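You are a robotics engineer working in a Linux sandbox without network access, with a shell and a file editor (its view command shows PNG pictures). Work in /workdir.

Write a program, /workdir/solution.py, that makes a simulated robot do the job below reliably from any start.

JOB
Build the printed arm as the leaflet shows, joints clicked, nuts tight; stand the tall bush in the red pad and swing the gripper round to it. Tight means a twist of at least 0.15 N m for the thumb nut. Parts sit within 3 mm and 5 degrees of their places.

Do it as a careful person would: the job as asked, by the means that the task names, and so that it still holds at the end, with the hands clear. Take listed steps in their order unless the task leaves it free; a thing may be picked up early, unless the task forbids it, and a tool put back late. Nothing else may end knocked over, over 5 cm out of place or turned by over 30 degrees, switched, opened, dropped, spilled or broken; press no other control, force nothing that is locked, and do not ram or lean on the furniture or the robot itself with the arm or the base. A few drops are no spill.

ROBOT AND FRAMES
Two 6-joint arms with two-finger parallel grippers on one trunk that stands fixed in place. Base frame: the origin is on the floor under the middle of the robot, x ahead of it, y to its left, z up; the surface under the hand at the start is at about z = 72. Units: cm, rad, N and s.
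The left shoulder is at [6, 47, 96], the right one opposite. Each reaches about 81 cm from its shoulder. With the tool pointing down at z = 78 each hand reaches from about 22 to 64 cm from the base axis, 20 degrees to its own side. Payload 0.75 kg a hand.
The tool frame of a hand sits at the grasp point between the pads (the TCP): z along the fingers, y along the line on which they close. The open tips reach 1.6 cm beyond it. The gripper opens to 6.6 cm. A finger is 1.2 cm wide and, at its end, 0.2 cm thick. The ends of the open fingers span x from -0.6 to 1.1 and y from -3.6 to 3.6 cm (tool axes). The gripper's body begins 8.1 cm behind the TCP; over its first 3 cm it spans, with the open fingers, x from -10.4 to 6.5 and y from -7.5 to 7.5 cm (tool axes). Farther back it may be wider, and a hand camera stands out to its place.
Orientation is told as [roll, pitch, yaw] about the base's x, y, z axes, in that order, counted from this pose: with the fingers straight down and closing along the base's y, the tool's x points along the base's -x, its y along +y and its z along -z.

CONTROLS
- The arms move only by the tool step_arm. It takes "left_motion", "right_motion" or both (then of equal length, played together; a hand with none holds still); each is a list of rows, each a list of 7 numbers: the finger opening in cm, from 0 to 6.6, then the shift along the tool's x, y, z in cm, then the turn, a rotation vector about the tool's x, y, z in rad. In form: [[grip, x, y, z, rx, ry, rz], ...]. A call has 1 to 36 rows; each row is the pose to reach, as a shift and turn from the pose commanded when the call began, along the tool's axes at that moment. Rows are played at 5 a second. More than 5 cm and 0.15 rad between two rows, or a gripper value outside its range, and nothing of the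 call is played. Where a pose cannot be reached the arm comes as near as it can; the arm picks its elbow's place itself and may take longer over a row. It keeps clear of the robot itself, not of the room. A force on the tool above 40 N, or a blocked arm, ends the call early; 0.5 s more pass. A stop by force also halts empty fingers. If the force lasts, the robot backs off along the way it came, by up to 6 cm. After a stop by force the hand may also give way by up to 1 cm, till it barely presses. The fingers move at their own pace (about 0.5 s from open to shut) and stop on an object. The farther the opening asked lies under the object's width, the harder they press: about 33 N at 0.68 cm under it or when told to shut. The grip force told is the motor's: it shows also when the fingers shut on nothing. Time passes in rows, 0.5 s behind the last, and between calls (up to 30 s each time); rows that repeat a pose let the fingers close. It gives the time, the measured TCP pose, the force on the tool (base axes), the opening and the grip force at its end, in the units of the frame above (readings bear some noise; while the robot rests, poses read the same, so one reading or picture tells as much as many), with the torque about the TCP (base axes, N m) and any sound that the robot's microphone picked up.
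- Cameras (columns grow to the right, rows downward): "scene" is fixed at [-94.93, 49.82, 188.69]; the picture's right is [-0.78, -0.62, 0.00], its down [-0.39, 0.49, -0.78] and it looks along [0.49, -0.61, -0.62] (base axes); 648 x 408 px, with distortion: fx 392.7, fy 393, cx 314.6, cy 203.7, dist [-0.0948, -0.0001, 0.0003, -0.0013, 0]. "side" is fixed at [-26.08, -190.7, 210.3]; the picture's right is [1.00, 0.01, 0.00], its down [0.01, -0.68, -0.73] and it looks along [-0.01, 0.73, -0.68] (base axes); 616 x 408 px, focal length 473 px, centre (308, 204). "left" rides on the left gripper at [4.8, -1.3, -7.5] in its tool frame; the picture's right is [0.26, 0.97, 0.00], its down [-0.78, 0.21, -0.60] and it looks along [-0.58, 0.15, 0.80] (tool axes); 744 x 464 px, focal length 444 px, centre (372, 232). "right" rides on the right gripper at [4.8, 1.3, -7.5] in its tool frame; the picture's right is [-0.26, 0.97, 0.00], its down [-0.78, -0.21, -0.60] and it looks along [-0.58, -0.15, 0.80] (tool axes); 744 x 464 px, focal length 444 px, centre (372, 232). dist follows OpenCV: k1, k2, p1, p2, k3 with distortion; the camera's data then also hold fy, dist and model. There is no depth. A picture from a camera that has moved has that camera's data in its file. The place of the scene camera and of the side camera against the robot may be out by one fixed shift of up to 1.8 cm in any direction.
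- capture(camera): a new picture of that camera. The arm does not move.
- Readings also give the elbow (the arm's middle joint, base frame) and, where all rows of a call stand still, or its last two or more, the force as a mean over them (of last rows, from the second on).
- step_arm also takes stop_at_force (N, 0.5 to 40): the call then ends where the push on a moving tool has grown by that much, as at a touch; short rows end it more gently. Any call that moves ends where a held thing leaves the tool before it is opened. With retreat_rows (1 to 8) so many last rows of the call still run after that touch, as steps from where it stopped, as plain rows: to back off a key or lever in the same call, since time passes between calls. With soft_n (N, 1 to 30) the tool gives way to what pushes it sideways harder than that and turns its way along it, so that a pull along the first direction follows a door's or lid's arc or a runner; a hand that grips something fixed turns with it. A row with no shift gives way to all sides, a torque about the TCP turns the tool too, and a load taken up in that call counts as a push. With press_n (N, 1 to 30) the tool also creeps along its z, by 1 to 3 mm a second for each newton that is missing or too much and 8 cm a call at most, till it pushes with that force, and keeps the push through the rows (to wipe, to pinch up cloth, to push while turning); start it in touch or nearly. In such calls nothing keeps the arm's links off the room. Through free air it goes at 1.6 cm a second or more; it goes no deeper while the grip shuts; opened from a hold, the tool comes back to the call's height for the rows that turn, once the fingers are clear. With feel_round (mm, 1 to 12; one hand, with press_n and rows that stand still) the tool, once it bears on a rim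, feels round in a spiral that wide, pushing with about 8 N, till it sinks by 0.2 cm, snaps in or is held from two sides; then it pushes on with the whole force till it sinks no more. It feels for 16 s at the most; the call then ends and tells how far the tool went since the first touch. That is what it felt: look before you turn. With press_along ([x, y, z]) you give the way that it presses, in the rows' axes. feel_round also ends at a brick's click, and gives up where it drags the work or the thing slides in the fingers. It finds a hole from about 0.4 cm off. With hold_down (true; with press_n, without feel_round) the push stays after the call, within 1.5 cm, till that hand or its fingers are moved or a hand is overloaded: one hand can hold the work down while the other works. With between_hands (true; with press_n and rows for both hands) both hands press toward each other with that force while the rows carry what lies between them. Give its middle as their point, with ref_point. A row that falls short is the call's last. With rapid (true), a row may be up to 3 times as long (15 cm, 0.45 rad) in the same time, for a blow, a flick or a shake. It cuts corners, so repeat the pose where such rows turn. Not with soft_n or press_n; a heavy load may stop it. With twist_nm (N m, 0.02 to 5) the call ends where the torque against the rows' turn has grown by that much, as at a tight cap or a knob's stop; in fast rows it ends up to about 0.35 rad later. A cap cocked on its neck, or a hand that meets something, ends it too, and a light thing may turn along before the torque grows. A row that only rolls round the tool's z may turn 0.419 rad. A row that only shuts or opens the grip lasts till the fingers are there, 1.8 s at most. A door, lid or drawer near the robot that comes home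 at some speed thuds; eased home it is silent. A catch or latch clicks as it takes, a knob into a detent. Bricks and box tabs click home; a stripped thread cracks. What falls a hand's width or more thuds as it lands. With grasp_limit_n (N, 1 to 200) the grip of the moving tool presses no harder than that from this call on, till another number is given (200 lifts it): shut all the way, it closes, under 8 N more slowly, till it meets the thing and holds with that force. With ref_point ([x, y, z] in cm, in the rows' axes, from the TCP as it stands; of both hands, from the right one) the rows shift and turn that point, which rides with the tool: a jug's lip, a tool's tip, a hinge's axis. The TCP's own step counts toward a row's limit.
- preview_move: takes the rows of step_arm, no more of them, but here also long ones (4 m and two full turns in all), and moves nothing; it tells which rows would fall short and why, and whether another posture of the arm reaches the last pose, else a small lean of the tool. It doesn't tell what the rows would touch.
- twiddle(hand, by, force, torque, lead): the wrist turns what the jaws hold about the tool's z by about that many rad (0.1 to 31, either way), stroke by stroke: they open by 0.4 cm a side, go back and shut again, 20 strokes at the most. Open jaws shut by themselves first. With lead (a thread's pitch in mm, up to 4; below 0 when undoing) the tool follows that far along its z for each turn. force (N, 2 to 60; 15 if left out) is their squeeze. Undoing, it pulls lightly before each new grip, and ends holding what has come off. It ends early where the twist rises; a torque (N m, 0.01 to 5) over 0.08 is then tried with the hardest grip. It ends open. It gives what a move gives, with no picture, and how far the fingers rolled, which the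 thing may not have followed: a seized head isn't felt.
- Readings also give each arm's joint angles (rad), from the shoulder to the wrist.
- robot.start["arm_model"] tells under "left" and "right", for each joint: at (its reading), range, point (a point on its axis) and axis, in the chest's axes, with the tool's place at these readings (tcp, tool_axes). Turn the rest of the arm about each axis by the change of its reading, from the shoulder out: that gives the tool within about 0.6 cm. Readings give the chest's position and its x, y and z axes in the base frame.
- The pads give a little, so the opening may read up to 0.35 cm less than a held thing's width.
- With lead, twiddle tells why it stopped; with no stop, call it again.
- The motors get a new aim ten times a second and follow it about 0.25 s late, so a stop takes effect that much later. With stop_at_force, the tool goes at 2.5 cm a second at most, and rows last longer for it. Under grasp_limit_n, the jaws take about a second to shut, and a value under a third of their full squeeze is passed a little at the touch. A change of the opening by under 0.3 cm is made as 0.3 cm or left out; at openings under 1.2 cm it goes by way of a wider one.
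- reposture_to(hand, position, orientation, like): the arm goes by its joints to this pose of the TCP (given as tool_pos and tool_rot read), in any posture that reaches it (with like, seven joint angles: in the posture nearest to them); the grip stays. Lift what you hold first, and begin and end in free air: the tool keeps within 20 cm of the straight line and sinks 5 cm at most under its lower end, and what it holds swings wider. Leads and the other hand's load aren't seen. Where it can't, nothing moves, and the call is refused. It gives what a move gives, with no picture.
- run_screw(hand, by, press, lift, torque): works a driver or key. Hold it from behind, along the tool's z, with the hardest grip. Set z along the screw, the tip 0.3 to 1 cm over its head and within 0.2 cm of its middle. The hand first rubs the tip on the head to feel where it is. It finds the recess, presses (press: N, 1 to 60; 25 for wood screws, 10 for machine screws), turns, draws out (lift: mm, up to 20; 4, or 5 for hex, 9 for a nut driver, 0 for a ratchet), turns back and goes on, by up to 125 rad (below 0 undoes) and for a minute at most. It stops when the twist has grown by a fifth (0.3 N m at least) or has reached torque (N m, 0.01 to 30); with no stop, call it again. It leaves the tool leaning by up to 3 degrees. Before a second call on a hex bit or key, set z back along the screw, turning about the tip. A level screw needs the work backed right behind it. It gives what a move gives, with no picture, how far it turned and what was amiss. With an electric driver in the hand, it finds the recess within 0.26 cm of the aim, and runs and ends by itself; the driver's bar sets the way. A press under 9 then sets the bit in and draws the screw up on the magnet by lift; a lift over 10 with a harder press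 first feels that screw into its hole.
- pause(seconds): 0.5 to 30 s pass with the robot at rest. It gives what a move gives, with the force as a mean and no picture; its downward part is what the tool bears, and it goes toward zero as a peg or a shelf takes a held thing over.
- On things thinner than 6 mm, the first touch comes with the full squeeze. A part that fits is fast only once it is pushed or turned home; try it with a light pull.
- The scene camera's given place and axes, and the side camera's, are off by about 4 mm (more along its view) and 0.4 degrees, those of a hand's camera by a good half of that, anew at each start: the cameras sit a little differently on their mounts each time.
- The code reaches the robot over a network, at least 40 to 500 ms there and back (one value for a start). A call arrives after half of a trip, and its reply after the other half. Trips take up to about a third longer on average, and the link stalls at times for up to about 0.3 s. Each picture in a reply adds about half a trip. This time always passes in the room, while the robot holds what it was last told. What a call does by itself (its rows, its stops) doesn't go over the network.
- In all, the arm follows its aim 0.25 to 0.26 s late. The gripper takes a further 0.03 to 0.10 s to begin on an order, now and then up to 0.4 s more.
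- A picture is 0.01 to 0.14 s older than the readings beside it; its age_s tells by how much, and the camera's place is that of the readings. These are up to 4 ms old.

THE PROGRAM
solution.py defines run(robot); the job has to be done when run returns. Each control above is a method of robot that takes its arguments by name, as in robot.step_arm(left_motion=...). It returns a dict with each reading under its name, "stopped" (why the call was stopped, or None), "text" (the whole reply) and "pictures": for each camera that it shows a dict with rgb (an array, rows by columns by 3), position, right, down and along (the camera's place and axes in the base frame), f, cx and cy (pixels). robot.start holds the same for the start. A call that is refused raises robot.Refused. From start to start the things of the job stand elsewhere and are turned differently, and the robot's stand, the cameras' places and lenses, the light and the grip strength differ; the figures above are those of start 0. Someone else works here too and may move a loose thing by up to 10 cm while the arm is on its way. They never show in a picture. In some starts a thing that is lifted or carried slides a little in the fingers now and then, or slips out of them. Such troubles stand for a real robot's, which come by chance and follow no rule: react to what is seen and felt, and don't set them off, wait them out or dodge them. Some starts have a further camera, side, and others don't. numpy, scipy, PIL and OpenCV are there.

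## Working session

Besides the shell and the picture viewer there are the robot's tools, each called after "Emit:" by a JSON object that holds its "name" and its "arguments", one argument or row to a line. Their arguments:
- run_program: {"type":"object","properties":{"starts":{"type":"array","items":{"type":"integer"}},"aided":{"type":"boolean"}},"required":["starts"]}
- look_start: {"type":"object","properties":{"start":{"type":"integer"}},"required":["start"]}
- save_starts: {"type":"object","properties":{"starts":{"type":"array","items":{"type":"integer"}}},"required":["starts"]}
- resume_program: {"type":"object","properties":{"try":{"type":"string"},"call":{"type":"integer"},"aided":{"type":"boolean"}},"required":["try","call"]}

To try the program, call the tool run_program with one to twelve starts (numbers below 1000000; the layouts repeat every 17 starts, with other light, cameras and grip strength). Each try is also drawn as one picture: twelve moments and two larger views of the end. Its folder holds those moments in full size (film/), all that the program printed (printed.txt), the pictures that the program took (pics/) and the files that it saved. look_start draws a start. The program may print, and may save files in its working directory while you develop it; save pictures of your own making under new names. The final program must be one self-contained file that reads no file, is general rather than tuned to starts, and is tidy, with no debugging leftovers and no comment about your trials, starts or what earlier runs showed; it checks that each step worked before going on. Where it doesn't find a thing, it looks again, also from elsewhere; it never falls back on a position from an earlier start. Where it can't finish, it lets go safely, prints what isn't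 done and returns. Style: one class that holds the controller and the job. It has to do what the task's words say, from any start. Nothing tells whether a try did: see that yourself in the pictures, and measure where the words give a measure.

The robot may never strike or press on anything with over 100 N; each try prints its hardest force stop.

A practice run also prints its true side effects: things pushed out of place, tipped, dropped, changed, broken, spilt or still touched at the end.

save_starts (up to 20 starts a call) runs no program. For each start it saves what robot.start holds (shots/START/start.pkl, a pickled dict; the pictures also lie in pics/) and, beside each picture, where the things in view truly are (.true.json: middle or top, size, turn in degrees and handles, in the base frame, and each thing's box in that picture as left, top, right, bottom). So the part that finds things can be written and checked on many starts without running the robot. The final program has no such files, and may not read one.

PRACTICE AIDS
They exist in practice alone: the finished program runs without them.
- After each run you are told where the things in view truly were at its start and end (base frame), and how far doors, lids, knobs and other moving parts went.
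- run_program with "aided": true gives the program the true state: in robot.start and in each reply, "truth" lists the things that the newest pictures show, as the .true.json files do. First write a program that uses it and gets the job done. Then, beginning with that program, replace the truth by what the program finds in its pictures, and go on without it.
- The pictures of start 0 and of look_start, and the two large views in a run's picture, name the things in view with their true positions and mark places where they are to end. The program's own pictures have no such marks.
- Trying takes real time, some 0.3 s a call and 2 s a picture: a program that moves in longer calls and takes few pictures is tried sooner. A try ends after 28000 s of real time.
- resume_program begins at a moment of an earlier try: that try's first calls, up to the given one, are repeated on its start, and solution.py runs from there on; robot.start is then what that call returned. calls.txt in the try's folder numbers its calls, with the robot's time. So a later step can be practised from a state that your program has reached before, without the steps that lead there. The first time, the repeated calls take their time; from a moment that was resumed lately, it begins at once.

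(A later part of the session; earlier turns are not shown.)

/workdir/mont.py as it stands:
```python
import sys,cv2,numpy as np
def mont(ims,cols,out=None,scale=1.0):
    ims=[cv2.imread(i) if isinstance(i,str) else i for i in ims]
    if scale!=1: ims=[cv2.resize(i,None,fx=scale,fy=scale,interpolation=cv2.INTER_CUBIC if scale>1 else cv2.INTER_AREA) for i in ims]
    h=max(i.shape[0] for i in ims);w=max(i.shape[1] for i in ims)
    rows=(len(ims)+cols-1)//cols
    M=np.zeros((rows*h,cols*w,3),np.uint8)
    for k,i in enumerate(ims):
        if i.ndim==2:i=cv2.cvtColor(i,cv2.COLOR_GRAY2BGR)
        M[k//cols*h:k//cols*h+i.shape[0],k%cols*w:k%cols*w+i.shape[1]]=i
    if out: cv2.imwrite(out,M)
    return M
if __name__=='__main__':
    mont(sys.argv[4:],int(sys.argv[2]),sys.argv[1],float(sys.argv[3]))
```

```bash
cd /workdir; python3 -c "
import json,pickle,numpy as np
from collections import defaultdict
D=defaultdict(list)
for s in range(17):
    T=json.load(open(f'shots/{s}/pics/000_scene.true.json'))['things']
    st=pickle.load(open(f'shots/{s}/start.pkl','rb'))
    print(s,st['left_tool_pos'],st['right_tool_pos'],st['chest position'],st['arm_model']['left']['point'][1],[ (c,p['f']) for c,p in st['pictures'].items() if c in('left','right')], len(T))
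    for t in T:
        if 'yaw' not in t or 'size' not in t: print(t); continue
        D[t['name']].append((s,*t['centre'],t['yaw'],t['tilt'],*t['size']))
for k,v in D.items():
    print(k); 
    print('  '+' | '.join('%d: %.0f,%.0f y%.0f'%(x[0],x[1],x[2],x[4]) for x in v)); print('   ',set((x[3],)+x[5:] for x in v))
"

```

```text
0 [32.55, 13.76, 101.4] [36.87, -19.5, 102.65] [0.0, -0.0, 96.01] [6.0, 47.0, 0.0] [('right', 444.2), ('left', 444.2)] 16
1 [33.07, 12.43, 100.83] [26.31, -11.86, 107.71] [-0.0, 0.01, 96.01] [6.0, 47.0, 0.0] [('right', 444.2), ('left', 444.2)] 16
2 [41.17, 23.04, 101.59] [31.33, -16.26, 105.41] [0.0, -0.0, 95.99] [6.0, 47.0, 0.0] [('right', 444.2), ('left', 444.2)] 16
3 [34.33, 7.46, 97.73] [30.52, -17.84, 109.71] [-0.0, -0.01, 96.01] [6.0, 47.0, 0.0] [('right', 444.2), ('left', 444.2)] 16
{'name': 'waist hub', 'centre': [52.5, -4.5, 83.7], 'moves': 'turns', 'axis': [0.0, 0.0, 1.0], 'pivot': [52.5, -4.5, 84.2], 'now': -0.0, 'shut_open': [0.0, -75.0], 'box': [492, 119, 505, 136]}
4 [36.92, 19.46, 100.62] [31.09, -16.8, 110.81] [0.01, 0.0, 96.01] [6.0, 47.0, 0.0] [('right', 444.2), ('left', 444.2)] 16
5 [31.86, 15.26, 101.87] [26.58, -11.24, 107.95] [0.01, -0.01, 95.99] [6.0, 47.0, 0.0] [('right', 444.2), ('left', 444.2)] 16
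6 [38.53, 15.96, 97.89] [32.12, -14.64, 102.62] [-0.0, 0.01, 96.0] [6.0, 47.0, 0.0] [('right', 444.2), ('left', 444.2)] 16
{'name': 'waist hub', 'centre': [52.5, 0.5, 83.7], 'moves': 'turns', 'axis': [0.0, 0.0, 1.0], 'pivot': [52.5, 0.5, 84.2], 'now': -0.0, 'shut_open': [0.0, -75.0], 'box': [483, 124, 496, 139]}
7 [37.94, 17.35, 97.87] [32.08, -14.78, 106.17] [0.01, -0.0, 96.01] [6.0, 47.0, 0.0] [('right', 444.2), ('left', 444.2)] 16
8 [32.08, 14.85, 104.95] [26.76, -10.81, 106.85] [0.01, -0.0, 95.99] [6.0, 47.0, 0.0] [('right', 444.2), ('left', 444.2)] 16
9 [32.55, 13.49, 103.35] [32.47, -13.79, 103.3] [-0.01, 0.0, 96.02] [6.0, 47.0, 0.0] [('right', 444.2), ('left', 444.2)] 16
10 [33.44, 11.24, 97.83] [36.64, -19.98, 103.43] [-0.0, 0.01, 95.99] [6.0, 47.0, 0.0] [('right', 444.2), ('left', 444.2)] 15
{'name': 'waist hub', 'centre': [52.5, 0.5, 83.7], 'moves': 'turns', 'axis': [0.0, 0.0, 1.0], 'pivot': [52.5, 0.5, 84.2], 'now': -0.0, 'shut_open': [0.0, -75.0], 'box': [487, 123, 500, 138]}
11 [31.57, 15.91, 103.84] [33.1, -12.05, 97.86] [-0.0, -0.01, 96.01] [6.0, 47.0, 0.0] [('right', 444.2), ('left', 444.2)] 16
12 [33.05, 12.32, 102.18] [32.27, -14.26, 101.63] [0.01, -0.01, 96.02] [6.0, 47.0, 0.0] [('right', 444.2), ('left', 444.2)] 16
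13 [32.79, 13.18, 103.87] [25.97, -12.66, 107.59] [-0.01, -0.01, 96.01] [6.0, 47.0, 0.0] [('right', 444.2), ('left', 444.2)] 16
14 [33.61, 10.56, 97.83] [30.89, -17.01, 110.47] [0.01, 0.0, 95.99] [6.0, 47.0, 0.0] [('right', 444.2), ('left', 444.2)] 16
{'name': 'waist hub', 'centre': [52.5, -4.5, 83.7], 'moves': 'turns', 'axis': [0.0, 0.0, 1.0], 'pivot': [52.5, -4.5, 84.2], 'now': -0.0, 'shut_open': [0.0, -75.0], 'box': [119, 188, 137, 204]}
15 [33.39, 11.45, 104.31] [30.75, -17.4, 108.15] [0.0, -0.01, 96.0] [6.0, 47.0, 0.0] [('right', 444.2), ('left', 444.2)] 15
{'name': 'waist hub', 'centre': [52.5, 0.5, 83.7], 'moves': 'turns', 'axis': [0.0, 0.0, 1.0], 'pivot': [52.5, 0.5, 84.2], 'now': -0.0, 'shut_open': [0.0, -75.0], 'box': [483, 148, 493, 164]}
16 [32.41, 14.07, 102.86] [31.17, -16.63, 110.49] [-0.0, -0.01, 95.99] [6.0, 47.0, 0.0] [('right', 444.2), ('left', 444.2)] 16
arm foot
  0: 55,16 y-66 | 1: 50,16 y-96 | 2: 48,17 y-61 | 3: 37,6 y-62 | 4: 50,24 y-66 | 5: 54,24 y-117 | 6: 54,22 y-65 | 7: 51,12 y-99 | 8: 58,22 y-85 | 9: 54,15 y-90 | 10: 46,24 y-88 | 11: 51,25 y-90 | 12: 46,12 y-96 | 13: 50,19 y-94 | 14: 49,21 y-77 | 15: 50,15 y-79 | 16: 56,15 y-64
    {(73.2, 0, 9.7, 4.5, 2.5)}
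gear motor
  0: 44,8 y-120 | 1: 44,5 y-103 | 2: 42,2 y-100 | 3: 44,-4 y-93 | 4: 42,8 y-66 | 5: 43,7 y-122 | 6: 44,0 y-122 | 7: 38,10 y-87 | 8: 44,4 y-82 | 9: 42,13 y-96 | 10: 44,10 y-60 | 11: 40,11 y-79 | 12: 44,1 y-72 | 13: 37,9 y-85 | 14: 36,8 y-104 | 15: 40,11 y-80 | 16: 38,9 y-92
    {(73.9, 89, 5.0, 3.7, 9.6)}
motor clamp
  0: 31,-4 y-93 | 1: 33,-6 y-63 | 2: 36,-9 y-90 | 3: 38,-15 y-70 | 4: 32,-9 y-117 | 5: 33,-8 y-94 | 6: 29,2 y-98 | 7: 39,-8 y-82 | 8: 33,4 y-104 | 9: 42,3 y-89 | 10: 32,-3 y-114 | 11: 41,-1 y-89 | 12: 30,-5 y-85 | 13: 29,-0 y-74 | 14: 47,0 y-93 | 15: 35,-6 y-99 | 16: 44,-5 y-65
    {(72.5, 0, 6.8, 2.2, 1.0)}
tall bush
  0: 29,-20 y-100 | 1: 28,-22 y-71 | 2: 29,-13 y-112 | 3: 37,-24 y-84 | 4: 30,-22 y-93 | 5: 40,-18 y-121 | 6: 38,-15 y-115 | 7: 50,-10 y-76 | 8: 41,-17 y-67 | 9: 45,-18 y-84 | 10: 31,-21 y-92 | 11: 46,-16 y-118 | 12: 28,-15 y-85 | 13: 30,-15 y-72 | 14: 34,-25 y-85 | 15: 32,-28 y-72 | 16: 39,-25 y-91
    {(73.8, 0, 2.1, 2.1, 3.6)}
arm column
  0: 64,7 y-106 | 1: 67,10 y-87 | 2: 59,10 y-120 | 3: 57,10 y-118 | 4: 56,12 y-121 | 5: 58,12 y-88 | 6: 66,9 y-71 | 7: 61,19 y-87 | 8: 45,12 y-64 | 9: 48,5 y-71 | 10: 63,15 y-80 | 11: 58,20 y-107 | 12: 66,12 y-91 | 13: 57,16 y-109 | 14: 56,10 y-111 | 15: 62,8 y-60 | 16: 67,-2 y-127
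    {(76.6, 0, 3.8, 2.4, 9.3)}
shoulder bracket
  0: 68,16 y-92 | 1: 66,18 y-114 | 2: 60,24 y-77 | 3: 56,22 y-91 | 4: 62,21 y-78 | 5: 70,18 y-70 | 6: 64,19 y-91 | 7: 71,14 y-122 | 8: 67,22 y-124 | 9: 63,24 y-63 | 10: 56,23 y-104 | 11: 74,20 y-86 | 12: 59,26 y-88 | 13: 65,24 y-72 | 14: 68,10 y-56 | 15: 63,19 y-56 | 16: 70,11 y-93
    {(75.6, 0, 6.2, 5.2, 7.3)}
upper arm
  0: 55,-28 y-90 | 1: 56,-18 y-86 | 2: 59,-20 y-90 | 3: 57,-34 y-80 | 4: 57,-21 y-76 | 5: 57,-26 y-106 | 6: 57,-21 y-87 | 7: 60,-17 y-93 | 8: 56,-17 y-84 | 9: 69,-23 y-91 | 10: 58,-22 y-84 | 11: 62,-28 y-79 | 12: 55,-27 y-89 | 13: 56,-20 y-89 | 14: 56,-27 y-91 | 15: 56,-17 y-83 | 16: 58,-30 y-83
    {(73.6, 0, 12.9, 5.4, 3.3)}
forearm
  0: 49,-26 y-12 | 1: 50,-20 y0 | 2: 50,-20 y7 | 3: 49,-32 y-8 | 4: 49,-26 y-12 | 5: 49,-26 y-12 | 6: 48,-30 y-2 | 7: 54,-28 y4 | 8: 49,-26 y-12 | 9: 56,-19 y-28 | 10: 48,-26 y-3 | 11: 54,-26 y-12 | 12: 49,-24 y-8 | 13: 49,-25 y-1 | 14: 49,-34 y-6 | 15: 50,-17 y-1 | 16: 49,-30 y-11
    {(73.2, 0, 5.2, 14.9, 2.4)}
elbow cap
  0: 32,-13 y-96 | 1: 40,-23 y-119 | 2: 30,-7 y-71 | 3: 29,-13 y-115 | 4: 46,-13 y-93 | 5: 32,-21 y-109 | 6: 41,-23 y-95 | 7: 52,-15 y-83 | 8: 30,-20 y-67 | 9: 34,-16 y-95 | 10: 29,-13 y-115 | 11: 38,-17 y-106 | 12: 42,-10 y-117 | 13: 46,-11 y-76 | 15: 34,-16 y-109 | 16: 41,-20 y-65
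    {(72.7, 0, 2.4, 2.4, 1.4)}
gripper body
  0: 39,-21 y-101 | 1: 42,-16 y-105 | 2: 42,-17 y-73 | 3: 52,-15 y-113 | 4: 39,-22 y-93 | 5: 52,-13 y-110 | 6: 45,-13 y-88 | 7: 45,-19 y-98 | 8: 34,-9 y-80 | 9: 36,-9 y-116 | 10: 40,-18 y-126 | 11: 37,-10 y-68 | 12: 39,-18 y-93 | 13: 40,-20 y-55 | 14: 49,-16 y-86 | 15: 42,-15 y-68 | 16: 54,-16 y-82
    {(73.2, 0, 5.8, 4.2, 2.4)}
gripper finger
  0: 37,-28 y-93 | 0: 37,-33 y-78 | 1: 49,-33 y-71 | 1: 36,-30 y-129 | 2: 33,-28 y-81 | 2: 45,-34 y-54 | 3: 39,-32 y-100 | 3: 30,-39 y-82 | 4: 38,-28 y-78 | 4: 33,-34 y-110 | 5: 36,-27 y-79 | 5: 39,-34 y-94 | 6: 33,-28 y-93 | 6: 36,-33 y-73 | 7: 41,-27 y-79 | 7: 46,-35 y-71 | 8: 36,-28 y-89 | 8: 36,-35 y-75 | 9: 42,-27 y-90 | 9: 57,-34 y-109 | 10: 34,-27 y-104 | 10: 31,-33 y-98 | 11: 37,-28 y-98 | 11: 43,-34 y-114 | 12: 40,-28 y-78 | 12: 34,-34 y-65 | 13: 41,-27 y-98 | 13: 32,-31 y-107 | 14: 39,-31 y-118 | 14: 47,-24 y-89 | 15: 40,-26 y-123 | 15: 39,-36 y-54 | 16: 38,-32 y-91 | 16: 34,-37 y-98
    {(72.6, 0, 1.6, 7.2, 1.2)}
thumb nut
  0: 41,29 y143 | 0: 35,9 y-177 | 0: 41,22 y-163 | 0: 36,21 y-177 | 1: 28,16 y-152 | 1: 40,15 y166 | 1: 34,14 y173 | 1: 40,24 y173 | 2: 46,26 y175 | 2: 30,12 y-159 | 2: 40,24 y-150 | 2: 38,14 y148 | 3: 50,11 y-174 | 3: 40,23 y-174 | 3: 46,6 y141 | 4: 33,16 y174 | 4: 29,10 y154 | 4: 31,28 y168 | 4: 38,24 y-158 | 5: 34,15 y-165 | 5: 33,10 y160 | 5: 41,22 y180 | 5: 35,23 y-163 | 6: 42,12 y-156 | 6: 43,25 y161 | 6: 47,12 y-179 | 7: 35,21 y164 | 7: 38,15 y157 | 7: 48,22 y-159 | 7: 42,24 y178 | 8: 39,26 y145 | 8: 39,18 y149 | 8: 44,20 y-177 | 8: 33,19 y171 | 9: 50,25 y-171 | 9: 48,19 y165 | 9: 44,28 y-177 | 9: 37,22 y169 | 10: 40,21 y-165 | 10: 34,28 y-177 | 11: 44,29 y-159 | 11: 52,10 y159 | 11: 39,30 y179 | 11: 43,24 y-180 | 12: 33,14 y-148 | 12: 30,7 y-179 | 12: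 40,20 y-161 | 12: 38,8 y-165 | 13: 45,24 y-178 | 13: 42,20 y-150 | 13: 34,27 y160 | 13: 29,22 y-147 | 14: 40,22 y156 | 14: 46,9 y165 | 14: 35,24 y-147 | 14: 33,15 y163 | 15: 46,26 y-156 | 15: 35,30 y159 | 16: 38,22 y-167 | 16: 46,16 y159 | 16: 44,23 y-145 | 16: 40,18 y-165
    {(72.7, 0, 2.2, 2.2, 1.4)}
```

```bash
cd /workdir; mkdir -p dev; cat > dev/lib0.py <<'E'
import numpy as np, cv2, json, pickle, time
from scipy.spatial.transform import Rotation as Rot
D0=np.diag([-1.,1,-1])
def rpy2R(r): return Rot.from_euler('xyz',r).as_matrix()@D0
def R2rpy(R): return Rot.from_matrix(R@D0).as_euler('xyz')
def Rz(a): return Rot.from_euler('z',a).as_matrix()
def Ry(a): return Rot.from_euler('y',a).as_matrix()
def Rx(a): return Rot.from_euler('x',a).as_matrix()
class B:
    def __init__(s,robot):
        s.r=robot; s.last=robot.start; s.cmd={}; s.g={}; s.log=[]
        for h in('left','right'):
            s.cmd[h]=s.meas(h); s.g[h]=6.6
    def meas(s,h): return np.array(s.last[h+'_tool_pos']),rpy2R(s.last[h+'_tool_rot'])
    def rows(s,h,p,R,g=None,v=3.0,w=0.12,hold=0):
        p0,R0=s.cmd[h]; g=s.g[h] if g is None else g
        d=R0.T@(np.array(p)-p0); rv=Rot.from_matrix(R0.T@R).as_rotvec()
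        n=int(max(1,np.ceil(np.linalg.norm(d)/v),np.ceil(np.linalg.norm(rv)/w)))
        return [[g,*(d*k/n),*(rv*k/n)] for k in list(range(1,n+1))+[n]*hold]
    def move(s,h,p,R=None,g=None,v=3.0,w=0.12,hold=0,**k):
        R=s.cmd[h][1] if R is None else R
        rows=s.rows(h,p,R,g,v,w,hold)
        rows=[[float(x) for x in r] for r in rows]
        s.last=s.r.step_arm(**{h+'_motion':rows},**k)
        s.cmd[h]=(np.array(p,float),R)
        if g is not None: s.g[h]=g
        return s.last
    def cap(s,h):
        r=s.r.capture(camera=h); return r['pictures'][h]
E
cat dev/lib0.py > solution.py; cat >> solution.py <<'E'
def run(robot):
    b=B(robot)
    print(robot.start.get('truth'))
    h='right'
    first=True
    for p,pitch,yaw in [((45,-15,100),-0.3,-0.3),((52,-12,98),-0.4,-0.3),((55,-20,96),-0.4,-0.3),((55,-10,96),-0.4,-0.3)]:
        r=b.move(h,p,Rz(yaw)@Ry(pitch)@D0,hold=2)
        print(r['text'], r.keys(), r['pictures'].keys())
        c=robot.capture(camera=h)
        if first: print(c['text'],c.keys()); first=False
E
```

```text
(no output)
```

Emit:
{"name": "run_program", "arguments": {
  "starts": [0],
  "aided": true
}}

```text
start 0: the program ran to its end; ended at 11 s after 8 calls; force stops 0; side effects: none; picture: runs/003_start0/film.png
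truly, at the start (base frame, cm): arm foot middle [55.3, 15.9, 73.2], turned -66.0 degrees; gear motor middle [43.8, 7.7, 73.9], turned -120.0 degrees; motor clamp middle [31.3, -3.5, 72.5], turned -93.0 degrees; tall bush middle [29.1, -19.5, 73.8], turned -100.0 degrees; arm column middle [63.6, 7.4, 76.6], turned -106.0 degrees; shoulder bracket middle [67.9, 16.5, 75.6], turned -92.0 degrees; upper arm middle [55.1, -27.5, 73.6], turned -90.0 degrees; forearm middle [48.8, -25.5, 73.2], turned -12.0 degrees; elbow cap middle [32.5, -13.1, 72.7], turned -96.0 degrees; gripper body middle [38.9, -21.4, 73.2], turned -101.0 degrees; gripper finger middle [37.1, -28.5, 72.6], turned -93.0 degrees; gripper finger middle [37.1, -32.9, 72.6], turned -78.0 degrees; thumb nut middle [40.7, 29.3, 72.7], turned 143.0 degrees; thumb nut middle [35.4, 8.6, 72.7], turned -177.0 degrees; thumb nut middle [41.4, 22.0, 72.7], turned -163.0 degrees; thumb nut middle [35.8, 20.8, 72.7], turned -177.0 degrees
truly, at the end (base frame, cm): arm foot middle [55.3, 15.9, 73.2], turned -66.0 degrees; gear motor middle [43.8, 7.7, 73.9], turned -120.0 degrees; motor clamp middle [31.3, -3.5, 72.5], turned -93.0 degrees; tall bush middle [29.1, -19.5, 73.8], turned -100.0 degrees; arm column middle [63.6, 7.4, 76.6], turned -106.0 degrees; shoulder bracket middle [67.9, 16.5, 75.6], turned -92.0 degrees; upper arm middle [55.1, -27.5, 73.6], turned -90.0 degrees; forearm middle [48.8, -25.5, 73.2], turned -12.0 degrees; elbow cap middle [32.5, -13.1, 72.7], turned -96.0 degrees; gripper body middle [38.9, -21.4, 73.2], turned -101.0 degrees; gripper finger middle [37.1, -28.5, 72.6], turned -93.0 degrees; gripper finger middle [37.1, -32.9, 72.6], turned -78.0 degrees; thumb nut middle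 [40.7, 29.3, 72.7], turned 143.0 degrees; thumb nut middle [35.4, 8.6, 72.7], turned -177.0 degrees; thumb nut middle [41.4, 22.0, 72.7], turned -163.0 degrees; thumb nut middle [35.8, 20.8, 72.7], turned -177.0 degrees
0.2, 0.7, -0.1]
left_mean force: [-0.73, 0.68, -0.11]
left_moment: [-0.07, -0.01, 0.0]
left_grip_width: 6.59
left_grasp_force: 0.0
left_joint angles: [0.897, 0.243, 0.0, 1.407, -0.002, 1.51, 0.894]
left_elbow: [14.1, 36.92, 123.7]
right_tool_pos: [55.17, -20.05, 94.95]
right_tool_rot: [-0.016, -0.384, -0.3]
right_force: [17.2, 12.8, 1.5]
right_mean force: [16.77, 11.77, 1.01]
right_moment: [-0.31, 0.24, -0.14]
right_grip_width: 6.59
right_grasp_force: 0.0
right_joint angles: [0.611, 0.592, 0.0, 1.115, -0.33, 1.222, 0.993]
right_elbow: [23.8, -34.6, 117.59]
right joints allow a turn about the tool's z of: [1.92, -4.014]
chest position: [0.0, -0.0, 96.01]
chest axes: [[1.0, 0.0, 0.0], [0.0, 1.0, 0.0], [0.0, 0.0, 1.0]] dict_keys(['stopped', 'text', 't', 'left_tool_pos', 'left_tool_rot', 'left_force', 'left_mean force', 'left_moment', 'left_grip_width', 'left_grasp_force', 'left_joint angles', 'left_elbow', 'right_tool_pos', 'right_tool_rot', 'right_force', 'right_mean force', 'right_moment', 'right_grip_width', 'right_grasp_force', 'right_joint angles', 'right_elbow', "right joints allow a turn about the tool's z of", 'chest position', 'chest axes', 'truth', 'pictures']) dict_keys([])
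t: 10.1
left_tool_pos: [32.55, 13.76, 101.39]
left_tool_rot: [0.014, 0.009, -0.002]
left_force: [-1.1, 0.7, 0.5]
left_mean force: [-0.52, 0.61, -0.15]
left_moment: [-0.01, -0.01, 0.01]
left_grip_width: 6.59
left_grasp_force: 0.0
left_joint angles: [0.897, 0.243, 0.0, 1.407, -0.002, 1.51, 0.894]
left_elbow: [14.1, 36.92, 123.7]
right_tool_pos: [55.16, -9.77, 96.69]
right_tool_rot: [0.019, -0.403, -0.305]
right_force: [0.2, -0.3, 2.3]
right_mean force: [-7.56, -7.11, -0.6]
right_moment: [0.34, -0.21, 0.11]
right_grip_width: 6.59
right_grasp_force: 0.0
right_joint angles: [0.756, 0.948, 0.0, 0.41, -0.339, 1.564, 1.021]
right_elbow: [26.27, -27.9, 108.69]
right joints allow a turn about the tool's z of: [2.094, -4.014]
chest position: [0.0, -0.0, 96.01]
chest axes: [[1.0, 0.0, 0.0], [0.0, 1.0, 0.0], [0.0, 0.0, 1.0]] dict_keys(['stopped', 'text', 't', 'left_tool_pos', 'left_tool_rot', 'left_force', 'left_mean force', 'left_moment', 'left_grip_width', 'left_grasp_force', 'left_joint angles', 'left_elbow', 'right_tool_pos', 'right_tool_rot', 'right_force', 'right_mean force', 'right_moment', 'right_grip_width', 'right_grasp_force', 'right_joint angles', 'right_elbow', "right joints allow a turn about the tool's z of", 'chest position', 'chest axes', 'truth', 'pictures']) dict_keys([])
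```

```bash
cd /workdir; ls -R runs/003_start0; cat runs/003_start0/calls.txt; head -c 5000 runs/003_start0/printed.txt; cat runs/003_start0/pics/*true.json | head -c 3000
```

```text
runs/003_start0:
calls.txt
film
film.png
pics
printed.txt
solution.py

runs/003_start0/film:
00_0s.png
01_0s.png
02_5s.png
03_5s.png
04_5s.png
05_5s.png
06_11s.png
07_11s.png
08_11s.png
09_11s.png
10_11s.png
11_11s.png

runs/003_start0/pics:
000_left.json
000_left.png
000_right.json
000_right.png
000_scene.json
000_scene.png
000_side.json
000_side.png
002_right.json
002_right.png
004_right.json
004_right.png
007_right.json
007_right.png
009_right.json
009_right.png
1 1.9 s step_arm
2 2.4 s capture
3 4.5 s step_arm
4 5.2 s capture
5 7.3 s step_arm
6 7.7 s capture
7 10.1 s step_arm
8 10.6 s capture
[{'name': 'arm foot', 'centre': [55.3, 15.9, 73.2], 'size': [9.7, 4.5, 2.5], 'yaw': -66.0, 'tilt': 0, 'foot_top_z': [72.0, 74.5]}, {'name': 'gear motor', 'centre': [43.8, 7.7, 73.9], 'size': [5.0, 3.7, 9.6], 'yaw': -120.0, 'tilt': 89, 'foot_top_z': [71.8, 75.9]}, {'name': 'motor clamp', 'centre': [31.3, -3.5, 72.5], 'size': [6.8, 2.2, 1.0], 'yaw': -93.0, 'tilt': 0, 'foot_top_z': [72.0, 73.0]}, {'name': 'tall bush', 'centre': [29.1, -19.5, 73.8], 'size': [2.1, 2.1, 3.6], 'yaw': -100.0, 'tilt': 0, 'foot_top_z': [72.0, 75.6]}, {'name': 'arm column', 'centre': [63.6, 7.4, 76.6], 'size': [3.8, 2.4, 9.3], 'yaw': -106.0, 'tilt': 0, 'foot_top_z': [72.0, 81.3]}, {'name': 'shoulder bracket', 'centre': [67.9, 16.5, 75.6], 'size': [6.2, 5.2, 7.3], 'yaw': -92.0, 'tilt': 0, 'foot_top_z': [72.0, 79.3]}, {'name': 'upper arm', 'centre': [55.1, -27.5, 73.6], 'size': [12.9, 5.4, 3.3], 'yaw': -90.0, 'tilt': 0, 'foot_top_z': [72.0, 75.3]}, {'name': 'forearm', 'centre': [48.8, -25.5, 73.2], 'size': [5.2, 14.9, 2.4], 'yaw':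 -12.0, 'tilt': 0, 'foot_top_z': [72.0, 74.4]}, {'name': 'elbow cap', 'centre': [32.5, -13.1, 72.7], 'size': [2.4, 2.4, 1.4], 'yaw': -96.0, 'tilt': 0, 'foot_top_z': [72.0, 73.4]}, {'name': 'gripper body', 'centre': [38.9, -21.4, 73.2], 'size': [5.8, 4.2, 2.4], 'yaw': -101.0, 'tilt': 0, 'foot_top_z': [72.0, 74.4]}, {'name': 'gripper finger', 'centre': [37.1, -28.5, 72.6], 'size': [1.6, 7.2, 1.2], 'yaw': -93.0, 'tilt': 0, 'foot_top_z': [72.0, 73.2]}, {'name': 'gripper finger', 'centre': [37.1, -32.9, 72.6], 'size': [1.6, 7.2, 1.2], 'yaw': -78.0, 'tilt': 0, 'foot_top_z': [72.0, 73.2]}, {'name': 'thumb nut', 'centre': [40.7, 29.3, 72.7], 'size': [2.2, 2.2, 1.4], 'yaw': 143.0, 'tilt': 0, 'foot_top_z': [72.0, 73.4]}, {'name': 'thumb nut', 'centre': [35.4, 8.6, 72.7], 'size': [2.2, 2.2, 1.4], 'yaw': -177.0, 'tilt': 0, 'foot_top_z': [72.0, 73.4]}, {'name': 'thumb nut', 'centre': [41.4, 22.0, 72.7], 'size': [2.2, 2.2, 1.4], 'yaw': -163.0, 'tilt': 0, 'foot_top_z': [72.0, 73.4]}, {'name': 'thumb nut', 'centre': [35.8, 20.8, 72.7], 'size': [2.2, 2.2, 1.4], 'yaw': -177.0, 'tilt': 0, 'foot_top_z': [72.0, 73.4]}]
t: 1.9
left_tool_pos: [32.55, 13.76, 101.4]
left_tool_rot: [0.014, 0.009, -0.002]
left_force: [0.2, 1.7, -0.1]
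left_mean force: [-0.87, 0.86, -0.02]
left_moment: [-0.07, -0.03, 0.02]
left_grip_width: 6.59
left_grasp_force: 0.0
left_joint angles: [0.897, 0.243, 0.0, 1.407, -0.002, 1.51, 0.894]
left_elbow: [14.1, 36.92, 123.7]
right_tool_pos: [44.81, -15.24, 99.98]
right_tool_rot: [0.0, -0.297, -0.3]
right_force: [-9.9, -10.1, -3.6]
right_mean force: [-8.89, -9.17, -2.54]
right_moment: [-0.12, 0.12, -0.02]
right_grip_width: 6.59
right_grasp_force: 0.1
right_joint angles: [0.789, 0.403, 0.0, 1.239, -0.267, 1.365, 1.126]
right_elbow: [18.21, -34.78, 121.3]
right joints allow a turn about the tool's z of: [1.92, -4.189]
chest position: [0.0, -0.0, 96.01]
chest axes: [[1.0, 0.0, 0.0], [0.0, 1.0, 0.0], [0.0, 0.0, 1.0]] dict_keys(['stopped', 'text', 't', 'left_tool_pos', 'left_tool_rot', 'left_force', 'left_mean force', 'left_moment', 'left_grip_width', 'left_grasp_force', 'left_joint angles', 'left_elbow', 'right_tool_pos', 'right_tool_rot', 'right_force', 'right_mean force', 'right_moment', 'right_grip_width', 'right_grasp_force', 'right_joint angles', 'right_elbow', "right joints allow a turn about the tool's z of", 'chest position', 'chest axes', 'truth', 'pictures']) dict_keys([])
taken dict_keys(['stopped', 'text', 'taken', 'truth', 'pictures'])
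t: 4.5
left_tool_pos: [32.55, 13.76, 101.4]
left_tool_rot: [0.014, 0.009, -0.002]
left_force: [-0.5, 1.0, -0.4]
left_mean force: [-0.49, 0.84, -0.17]
left_moment: [-0.05, 0.0, 0.01]
left_grip_width: 6.59
left_grasp_force: 0.0
left_joint angles: [0.897, 0.243, 0.0, 1.407, -0.002, 1.51, 0.894]
left_elbow: [14.1, 36.92, 123.7]
right_tool_pos: [51.68, -11.91, 97.93]
right_tool_rot: [0.002, -0.393, -0.304]
right_force: [-9.9, -9.9, -2.3]
right_mean force: [-11.25, -10.78, -3.6]
right_moment: [0.03, 0.14, -0.02]
right_grip_width: 6.59
right_grasp_force: 0.0
right_joint angles: [0.771, 0.682, 0.0, 0.86, -0.347, 1.412, 1.096]
right_elbow: [22.91, -30.61, 115.5]
right joints allow a turn about the tool's z of: [1.92, -4.014]
chest position: [0.0, -0.0, 96.01]
chest axes: [[1.0, 0.0, 0.0], [0.0, 1.0, 0.0], [0.0, 0.0, 1.0]] dict_keys(['stopped', 'text', 't', 'left_tool_pos', 'left_tool_rot', 'left_force', 'left_mean force', 'left_moment', 'left_grip_width', 'left_grasp_force', 'left_joint angles', 'left_elbow', 'right_tool_pos', 'right_tool_rot', 'right_force', 'right_mean force', 'right_moment', 'right_grip_width', 'right_grasp_force', 'right_joint angles', 'right_elbow', "right joints allow a turn about the tool's z of", 'chest position', 'chest axes', 'truth', 'pictures']) dict_keys([])
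t: 7.3
left_tool_pos: [32.55, 13.76, 101.4]
left_tool_rot: [0.014, 0.009, -0.002]
left_force: [-0.2, 0.7, -0.1]
left_mean force: [-0.73, 0.68, -0.11]
left_moment: [-0.07, -0.01, 0.0]
left_grip_width: 6.cat: 'runs/003_start0/pics/*true.json': No such file or directory
```

View /workdir/runs/003_start0/film.png

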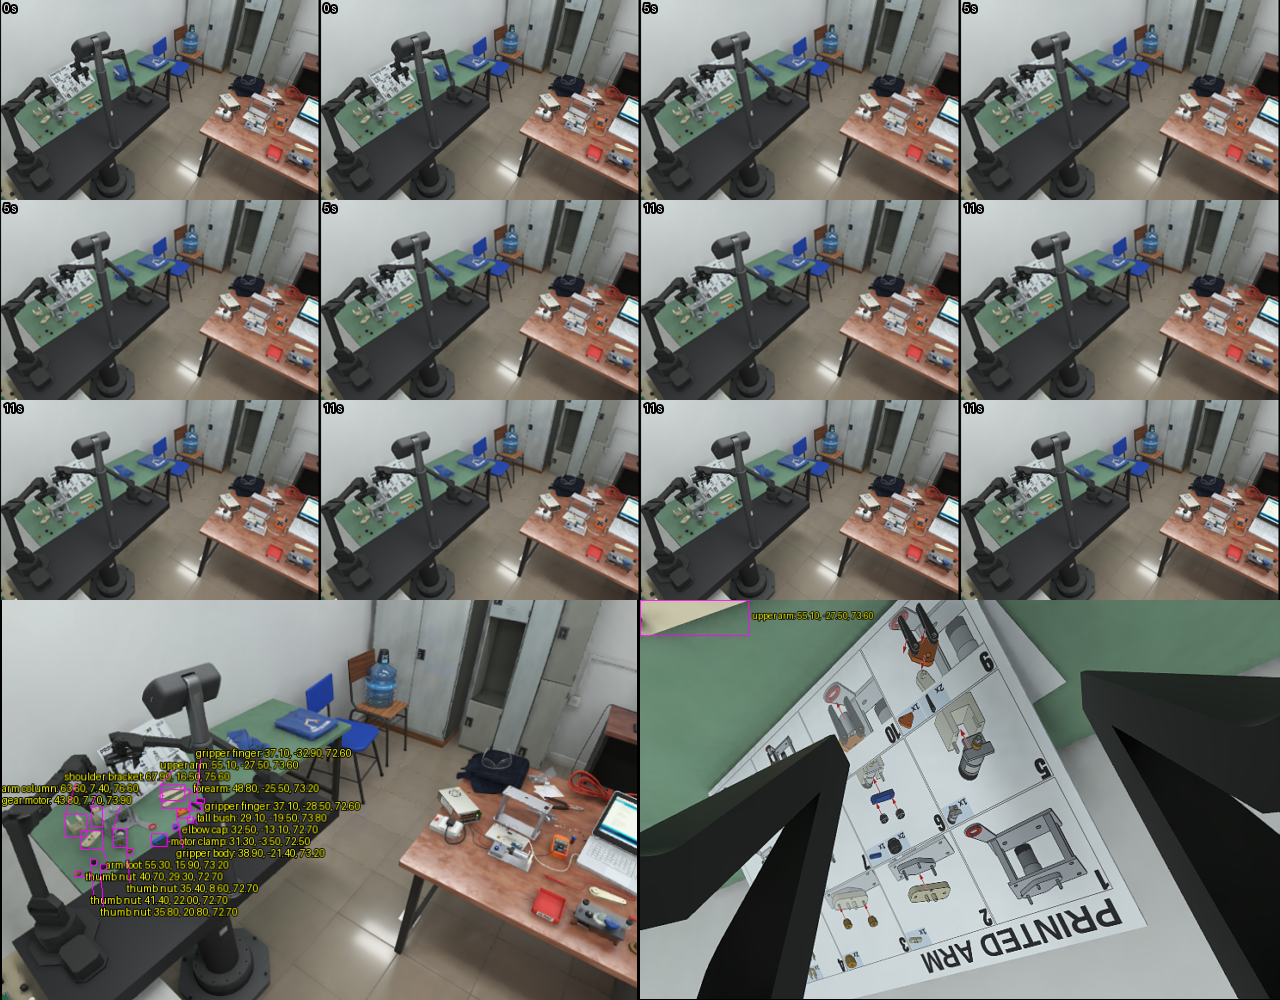

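```bash
cd /workdir; python3 mont.py v/a.png 2 1 runs/003_start0/pics/00{2,4,7,9}_right.png; cat > dev/camu.py <<'E'
import json,numpy as np,cv2
def ld(p):
    c=json.load(open(p+'.json')); c={k:np.array(v) if isinstance(v,list) else v for k,v in c.items()}; c['bgr']=cv2.imread(p+'.png'); return c
def ray(c,u,v): return c['along']+c['right']*(u-c['cx'])/c['f']+c['down']*(v-c['cy'])/c['f']
def onz(c,u,v,z): d=ray(c,u,v); return c['position']+d*(z-c['position'][2])/d[2]
def proj(c,P):
    d=np.asarray(P)-c['position']; z=d@c['along']; return np.stack([c['cx']+c['f']*(d@c['right'])/z,c['cy']+c['f']*(d@c['down'])/z],-1)
def tri(obs):
    A=np.zeros((3,3));b=np.zeros(3)
    for c,u,v in obs:
        d=ray(c,u,v);d/=np.linalg.norm(d);M=np.eye(3)-np.outer(d,d);A+=M;b+=M@c['position']
    return np.linalg.solve(A,b)
E
cd dev; python3 -c "
from camu import *
c=ld('../shots/0/pics/000_right')
print(onz(c,500,222,72),onz(c,218,321,72))
"
```

```text
[ 60.95073481 -12.39795522  72.        ] [ 67.64041389 -47.86940081  72.        ]
```

View /workdir/v/a.png

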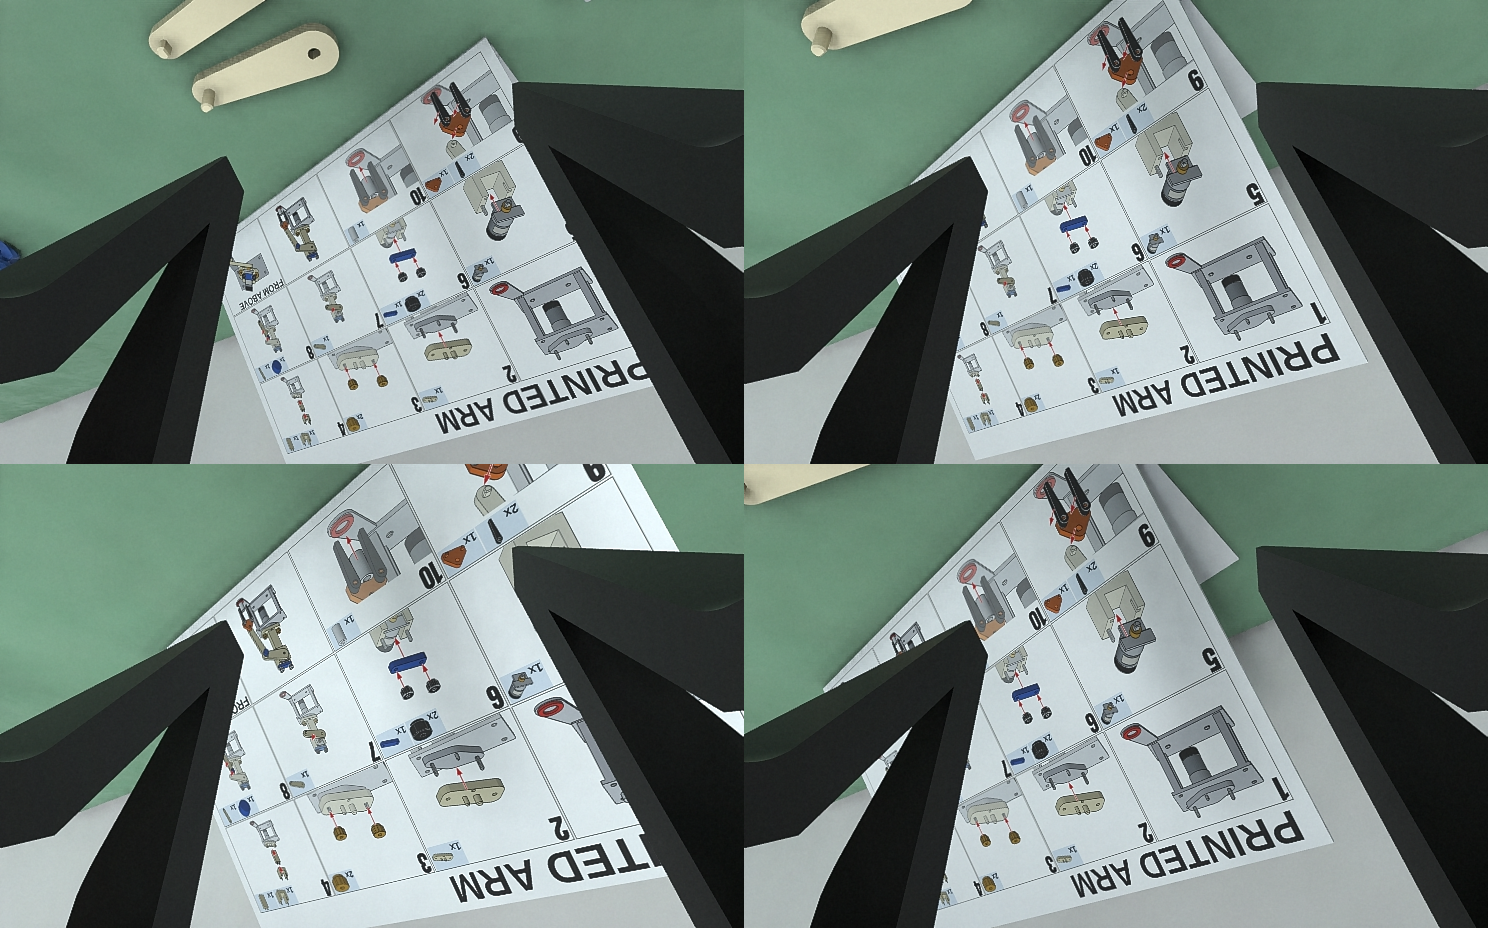

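```bash
cd /workdir/dev; python3 -c "
from camu import *
P='../runs/003_start0/pics/'
c0,c2,c4,c7,c9=[ld(P+'00%d_right'%i) for i in (0,2,4,7,9)]
TL=tri([(c4,623,363),(c9,589,377)]);TR=tri([(c4,232,459),(c7,261,448)]);BL=tri([(c0,500,222),(c2,486,38)])
print(TL,TR,BL)
print(tri([(c2,445,350),(c4,1123-744,326),(c7,470,795-464),(c9,1078-744,802-464)]))
print(tri([(c2,355,157),(c4,1021-744,111),(c7,343,524-464),(c9,968-744,571-464)]))
print(tri([(c2,501,289),(c4,1176-744,261),(c7,549,709-464),(c9,1133-744,732-464)]))
print(tri([(c2,353,423),(c4,1032-744,404),(c7,343,881-464),(c9,989-744,883-464)]))
"
```

```text
[81.17582683 -8.90646681 96.46653443] [ 79.91074106 -45.51919966  96.44320972] [ 63.42019927 -11.99613233  68.98693892]
[ 76.73285236 -25.39641696  90.4989998 ]
[ 66.33697105 -27.56716913  72.46968424]
[ 74.1540387  -18.67181817  87.67241258]
[ 81.20155231 -38.85797574  93.62415245]
```

```bash
cd /workdir; cat dev/lib0.py > solution.py; cat >> solution.py <<'E'
def campose(h,pos,along,down):
    sy=1 if h=='right' else -1
    a=np.array([-0.58,-0.15*sy,0.80]);r=np.array([-0.26*sy,0.97,0]);a/=np.linalg.norm(a);r-=a*(a@r);r/=np.linalg.norm(r);d=np.cross(a,r)
    Ct=np.stack([r,d,a],1)
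    along=np.array(along,float);along/=np.linalg.norm(along);down=np.array(down,float);down-=along*(along@down);down/=np.linalg.norm(down)
    C=np.stack([np.cross(down,along),down,along],1)
    R=C@Ct.T
    return np.array(pos)-R@np.array([4.8,1.3*sy,-7.5]),R
def run(robot):
    b=B(robot)
    h='right'
    BL=np.array([62.5,-11,72.]);U=np.array([17.5,1,24.]);W=np.array([1.5,-37,0.])
    n=np.cross(U,W);n/=np.linalg.norm(n)
    if n[0]>0:n=-n
    print(n)
    al=np.array([0.93,0.,-0.36])
    first=True
    for i,row in enumerate([0.75,0.46,0.2]):
        cols=[0.14,0.38,0.62,0.86]
        for col in (cols if i%2==0 else cols[::-1]):
            P=BL+U*row+W*col
            al=np.array([0.8,0.12,-0.6])
            p,R=campose(h,P-al*16,al,(0,0,-1))
            if first:
                r=robot.reposture_to(hand=h,position=list(p+[-8,0,5]),orientation=list(R2rpy(R)));print(r['text'])
                b.last=r;b.cmd[h]=(p+[-8,0,5],R);first=False
            r=b.move(h,p,R,hold=2)
            print(p,r['right_tool_pos'],r['stopped'],r['right_joint angles'])
            c=robot.capture(camera=h)
E
```

```text
(no output)
```

Emit:
{"name": "run_program", "arguments": {
  "starts": [0]
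}}

```text
start 0: the program ran to its end; ended at 35 s after 25 calls; force stops 2, the hardest at 40 N; side effects: none; picture: runs/004_start0/film.png
truly, at the start (base frame, cm): arm foot middle [55.3, 15.9, 73.2], turned -66.0 degrees; gear motor middle [43.8, 7.7, 73.9], turned -120.0 degrees; motor clamp middle [31.3, -3.5, 72.5], turned -93.0 degrees; tall bush middle [29.1, -19.5, 73.8], turned -100.0 degrees; arm column middle [63.6, 7.4, 76.6], turned -106.0 degrees; shoulder bracket middle [67.9, 16.5, 75.6], turned -92.0 degrees; upper arm middle [55.1, -27.5, 73.6], turned -90.0 degrees; forearm middle [48.8, -25.5, 73.2], turned -12.0 degrees; elbow cap middle [32.5, -13.1, 72.7], turned -96.0 degrees; gripper body middle [38.9, -21.4, 73.2], turned -101.0 degrees; gripper finger middle [37.1, -28.5, 72.6], turned -93.0 degrees; gripper finger middle [37.1, -32.9, 72.6], turned -78.0 degrees; thumb nut middle [40.7, 29.3, 72.7], turned 143.0 degrees; thumb nut middle [35.4, 8.6, 72.7], turned -177.0 degrees; thumb nut middle [41.4, 22.0, 72.7], turned -163.0 degrees; thumb nut middle [35.8, 20.8, 72.7], turned -177.0 degrees
truly, at the end (base frame, cm): arm foot middle [55.3, 15.9, 73.2], turned -66.0 degrees; gear motor middle [43.8, 7.7, 73.9], turned -120.0 degrees; motor clamp middle [31.3, -3.5, 72.5], turned -93.0 degrees; tall bush middle [29.1, -19.5, 73.8], turned -100.0 degrees; arm column middle [63.6, 7.4, 76.6], turned -106.0 degrees; shoulder bracket middle [67.9, 16.5, 75.6], turned -92.0 degrees; upper arm middle [55.3, -28.3, 73.6], turned -85.0 degrees; forearm middle [47.0, -27.3, 73.2], turned -1.0 degrees; elbow cap middle [32.5, -13.1, 72.7], turned -96.0 degrees; gripper body middle [38.9, -21.4, 73.2],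 turned -101.0 degrees; gripper finger middle [37.1, -28.5, 72.6], turned -93.0 degrees; gripper finger middle [37.1, -32.9, 72.6], turned -78.0 degrees; thumb nut middle [40.7, 29.3, 72.7], turned 143.0 degrees; thumb nut middle [35.4, 8.6, 72.7], turned -177.0 degrees; thumb nut middle [41.4, 22.0, 72.7], turned -163.0 degrees; thumb nut middle [35.8, 20.8, 72.7], turned -177.0 degrees
[-0.80692569 -0.0327132   0.58974637]
t: 3.5
left_tool_pos: [32.55, 13.76, 101.4]
left_tool_rot: [0.014, 0.009, -0.002]
left_force: [0.2, 1.7, -0.1]
left_moment: [-0.07, -0.03, 0.03]
left_grip_width: 6.59
left_grasp_force: 0.0
left_joint angles: [0.897, 0.243, 0.0, 1.407, -0.002, 1.51, 0.894]
left_elbow: [14.1, 36.92, 123.7]
right_tool_pos: [62.39, -15.93, 99.13]
right_tool_rot: [1.541, 1.304, -1.434]
right_force: [1.4, 0.8, 4.3]
right_moment: [-0.13, 0.22, 0.21]
right_grip_width: 6.59
right_grasp_force: 0.0
right_joint angles: [0.649, 0.607, 0.0, 1.606, 0.726, -0.777, 2.313]
right_elbow: [23.5, -33.69, 117.2]
chest position: [0.0, -0.0, 96.01]
chest axes: [[1.0, 0.0, 0.0], [0.0, 1.0, 0.0], [0.0, 0.0, 1.0]]
[ 70.4653515  -16.17438586  94.66159864] [70.09, -16.3, 93.28] None [0.557, 0.899, 0.0, 1.253, 0.675, -0.681, 2.33]
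[ 70.8253515  -25.05438586  94.66159864] [70.65, -25.16, 91.68] None [0.396, 0.822, 0.0, 1.463, 0.377, -0.712, 2.59]
[ 71.1853515  -33.93438586  94.66159864] [71.15, -34.11, 92.1] None [0.215, 0.756, 0.0, 1.583, 0.098, -0.733, 2.81]
[ 71.5453515  -42.81438586  94.66159864] [71.55, -43.01, 92.13] None [0.023, 0.74, 0.0, 1.618, -0.185, -0.757, 3.018]
[ 66.4703515  -43.10438586  87.70159864] [66.41, -43.02, 87.26] None [0.023, 0.778, 0.0, 1.824, -0.155, -1.031, 2.964]
[ 66.1103515  -34.22438586  87.70159864] [65.66, -34.26, 86.76] None [0.237, 0.796, 0.0, 1.803, 0.096, -1.019, 2.833]
[ 65.7503515  -25.34438586  87.70159864] [65.41, -25.3, 86.78] None [0.438, 0.846, 0.0, 1.676, 0.347, -0.967, 2.681]
[ 65.3903515  -16.46438586  87.70159864] [65.03, -16.57, 86.74] None [0.607, 0.93, 0.0, 1.47, 0.588, -0.906, 2.492]
[ 60.8403515  -16.72438586  81.46159864] [61.86, -16.74, 83.66] None [0.648, 0.993, 0.0, 1.55, 0.569, -1.103, 2.557]
[ 61.2003515  -25.60438586  81.46159864] [60.31, -20.81, 83.9] None [0.555, 0.922, 0.0, 1.751, 0.351, -1.19, 2.847]
[ 61.5603515  -34.48438586  81.46159864] [60.17, -24.91, 84.04] stopped in row 4 (right hand): the force on the tool passed its limit at 40 N (the readings are from after the stop); the commanded pose is now the measured one [0.452, 0.892, 0.0, 1.848, 0.201, -1.246, 2.969]
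[ 61.9203515  -43.36438586  81.46159864] [61.15, -29.54, 84.3] stopped in row 5 (right hand): the force on the tool passed its limit at 40 N (the readings are from after the stop); the commanded pose is now the measured one [0.311, 0.894, 0.0, 1.876, 0.01, -1.306, 3.081]
```

```bash
cd /workdir; ls runs/004_start0/pics/*right.png; P=($(ls runs/004_start0/pics/*right.png)); python3 mont.py v/a.png 2 1 ${P[@]:1:4}; python3 mont.py v/b.png 2 1 ${P[@]:5:4};python3 mont.py v/c.png 2 1 ${P[@]:9:4}
```

```text
runs/004_start0/pics/000_right.png
runs/004_start0/pics/004_right.png
runs/004_start0/pics/006_right.png
runs/004_start0/pics/009_right.png
runs/004_start0/pics/011_right.png
runs/004_start0/pics/014_right.png
runs/004_start0/pics/016_right.png
runs/004_start0/pics/019_right.png
runs/004_start0/pics/021_right.png
runs/004_start0/pics/024_right.png
runs/004_start0/pics/026_right.png
runs/004_start0/pics/029_right.png
runs/004_start0/pics/031_right.png
```

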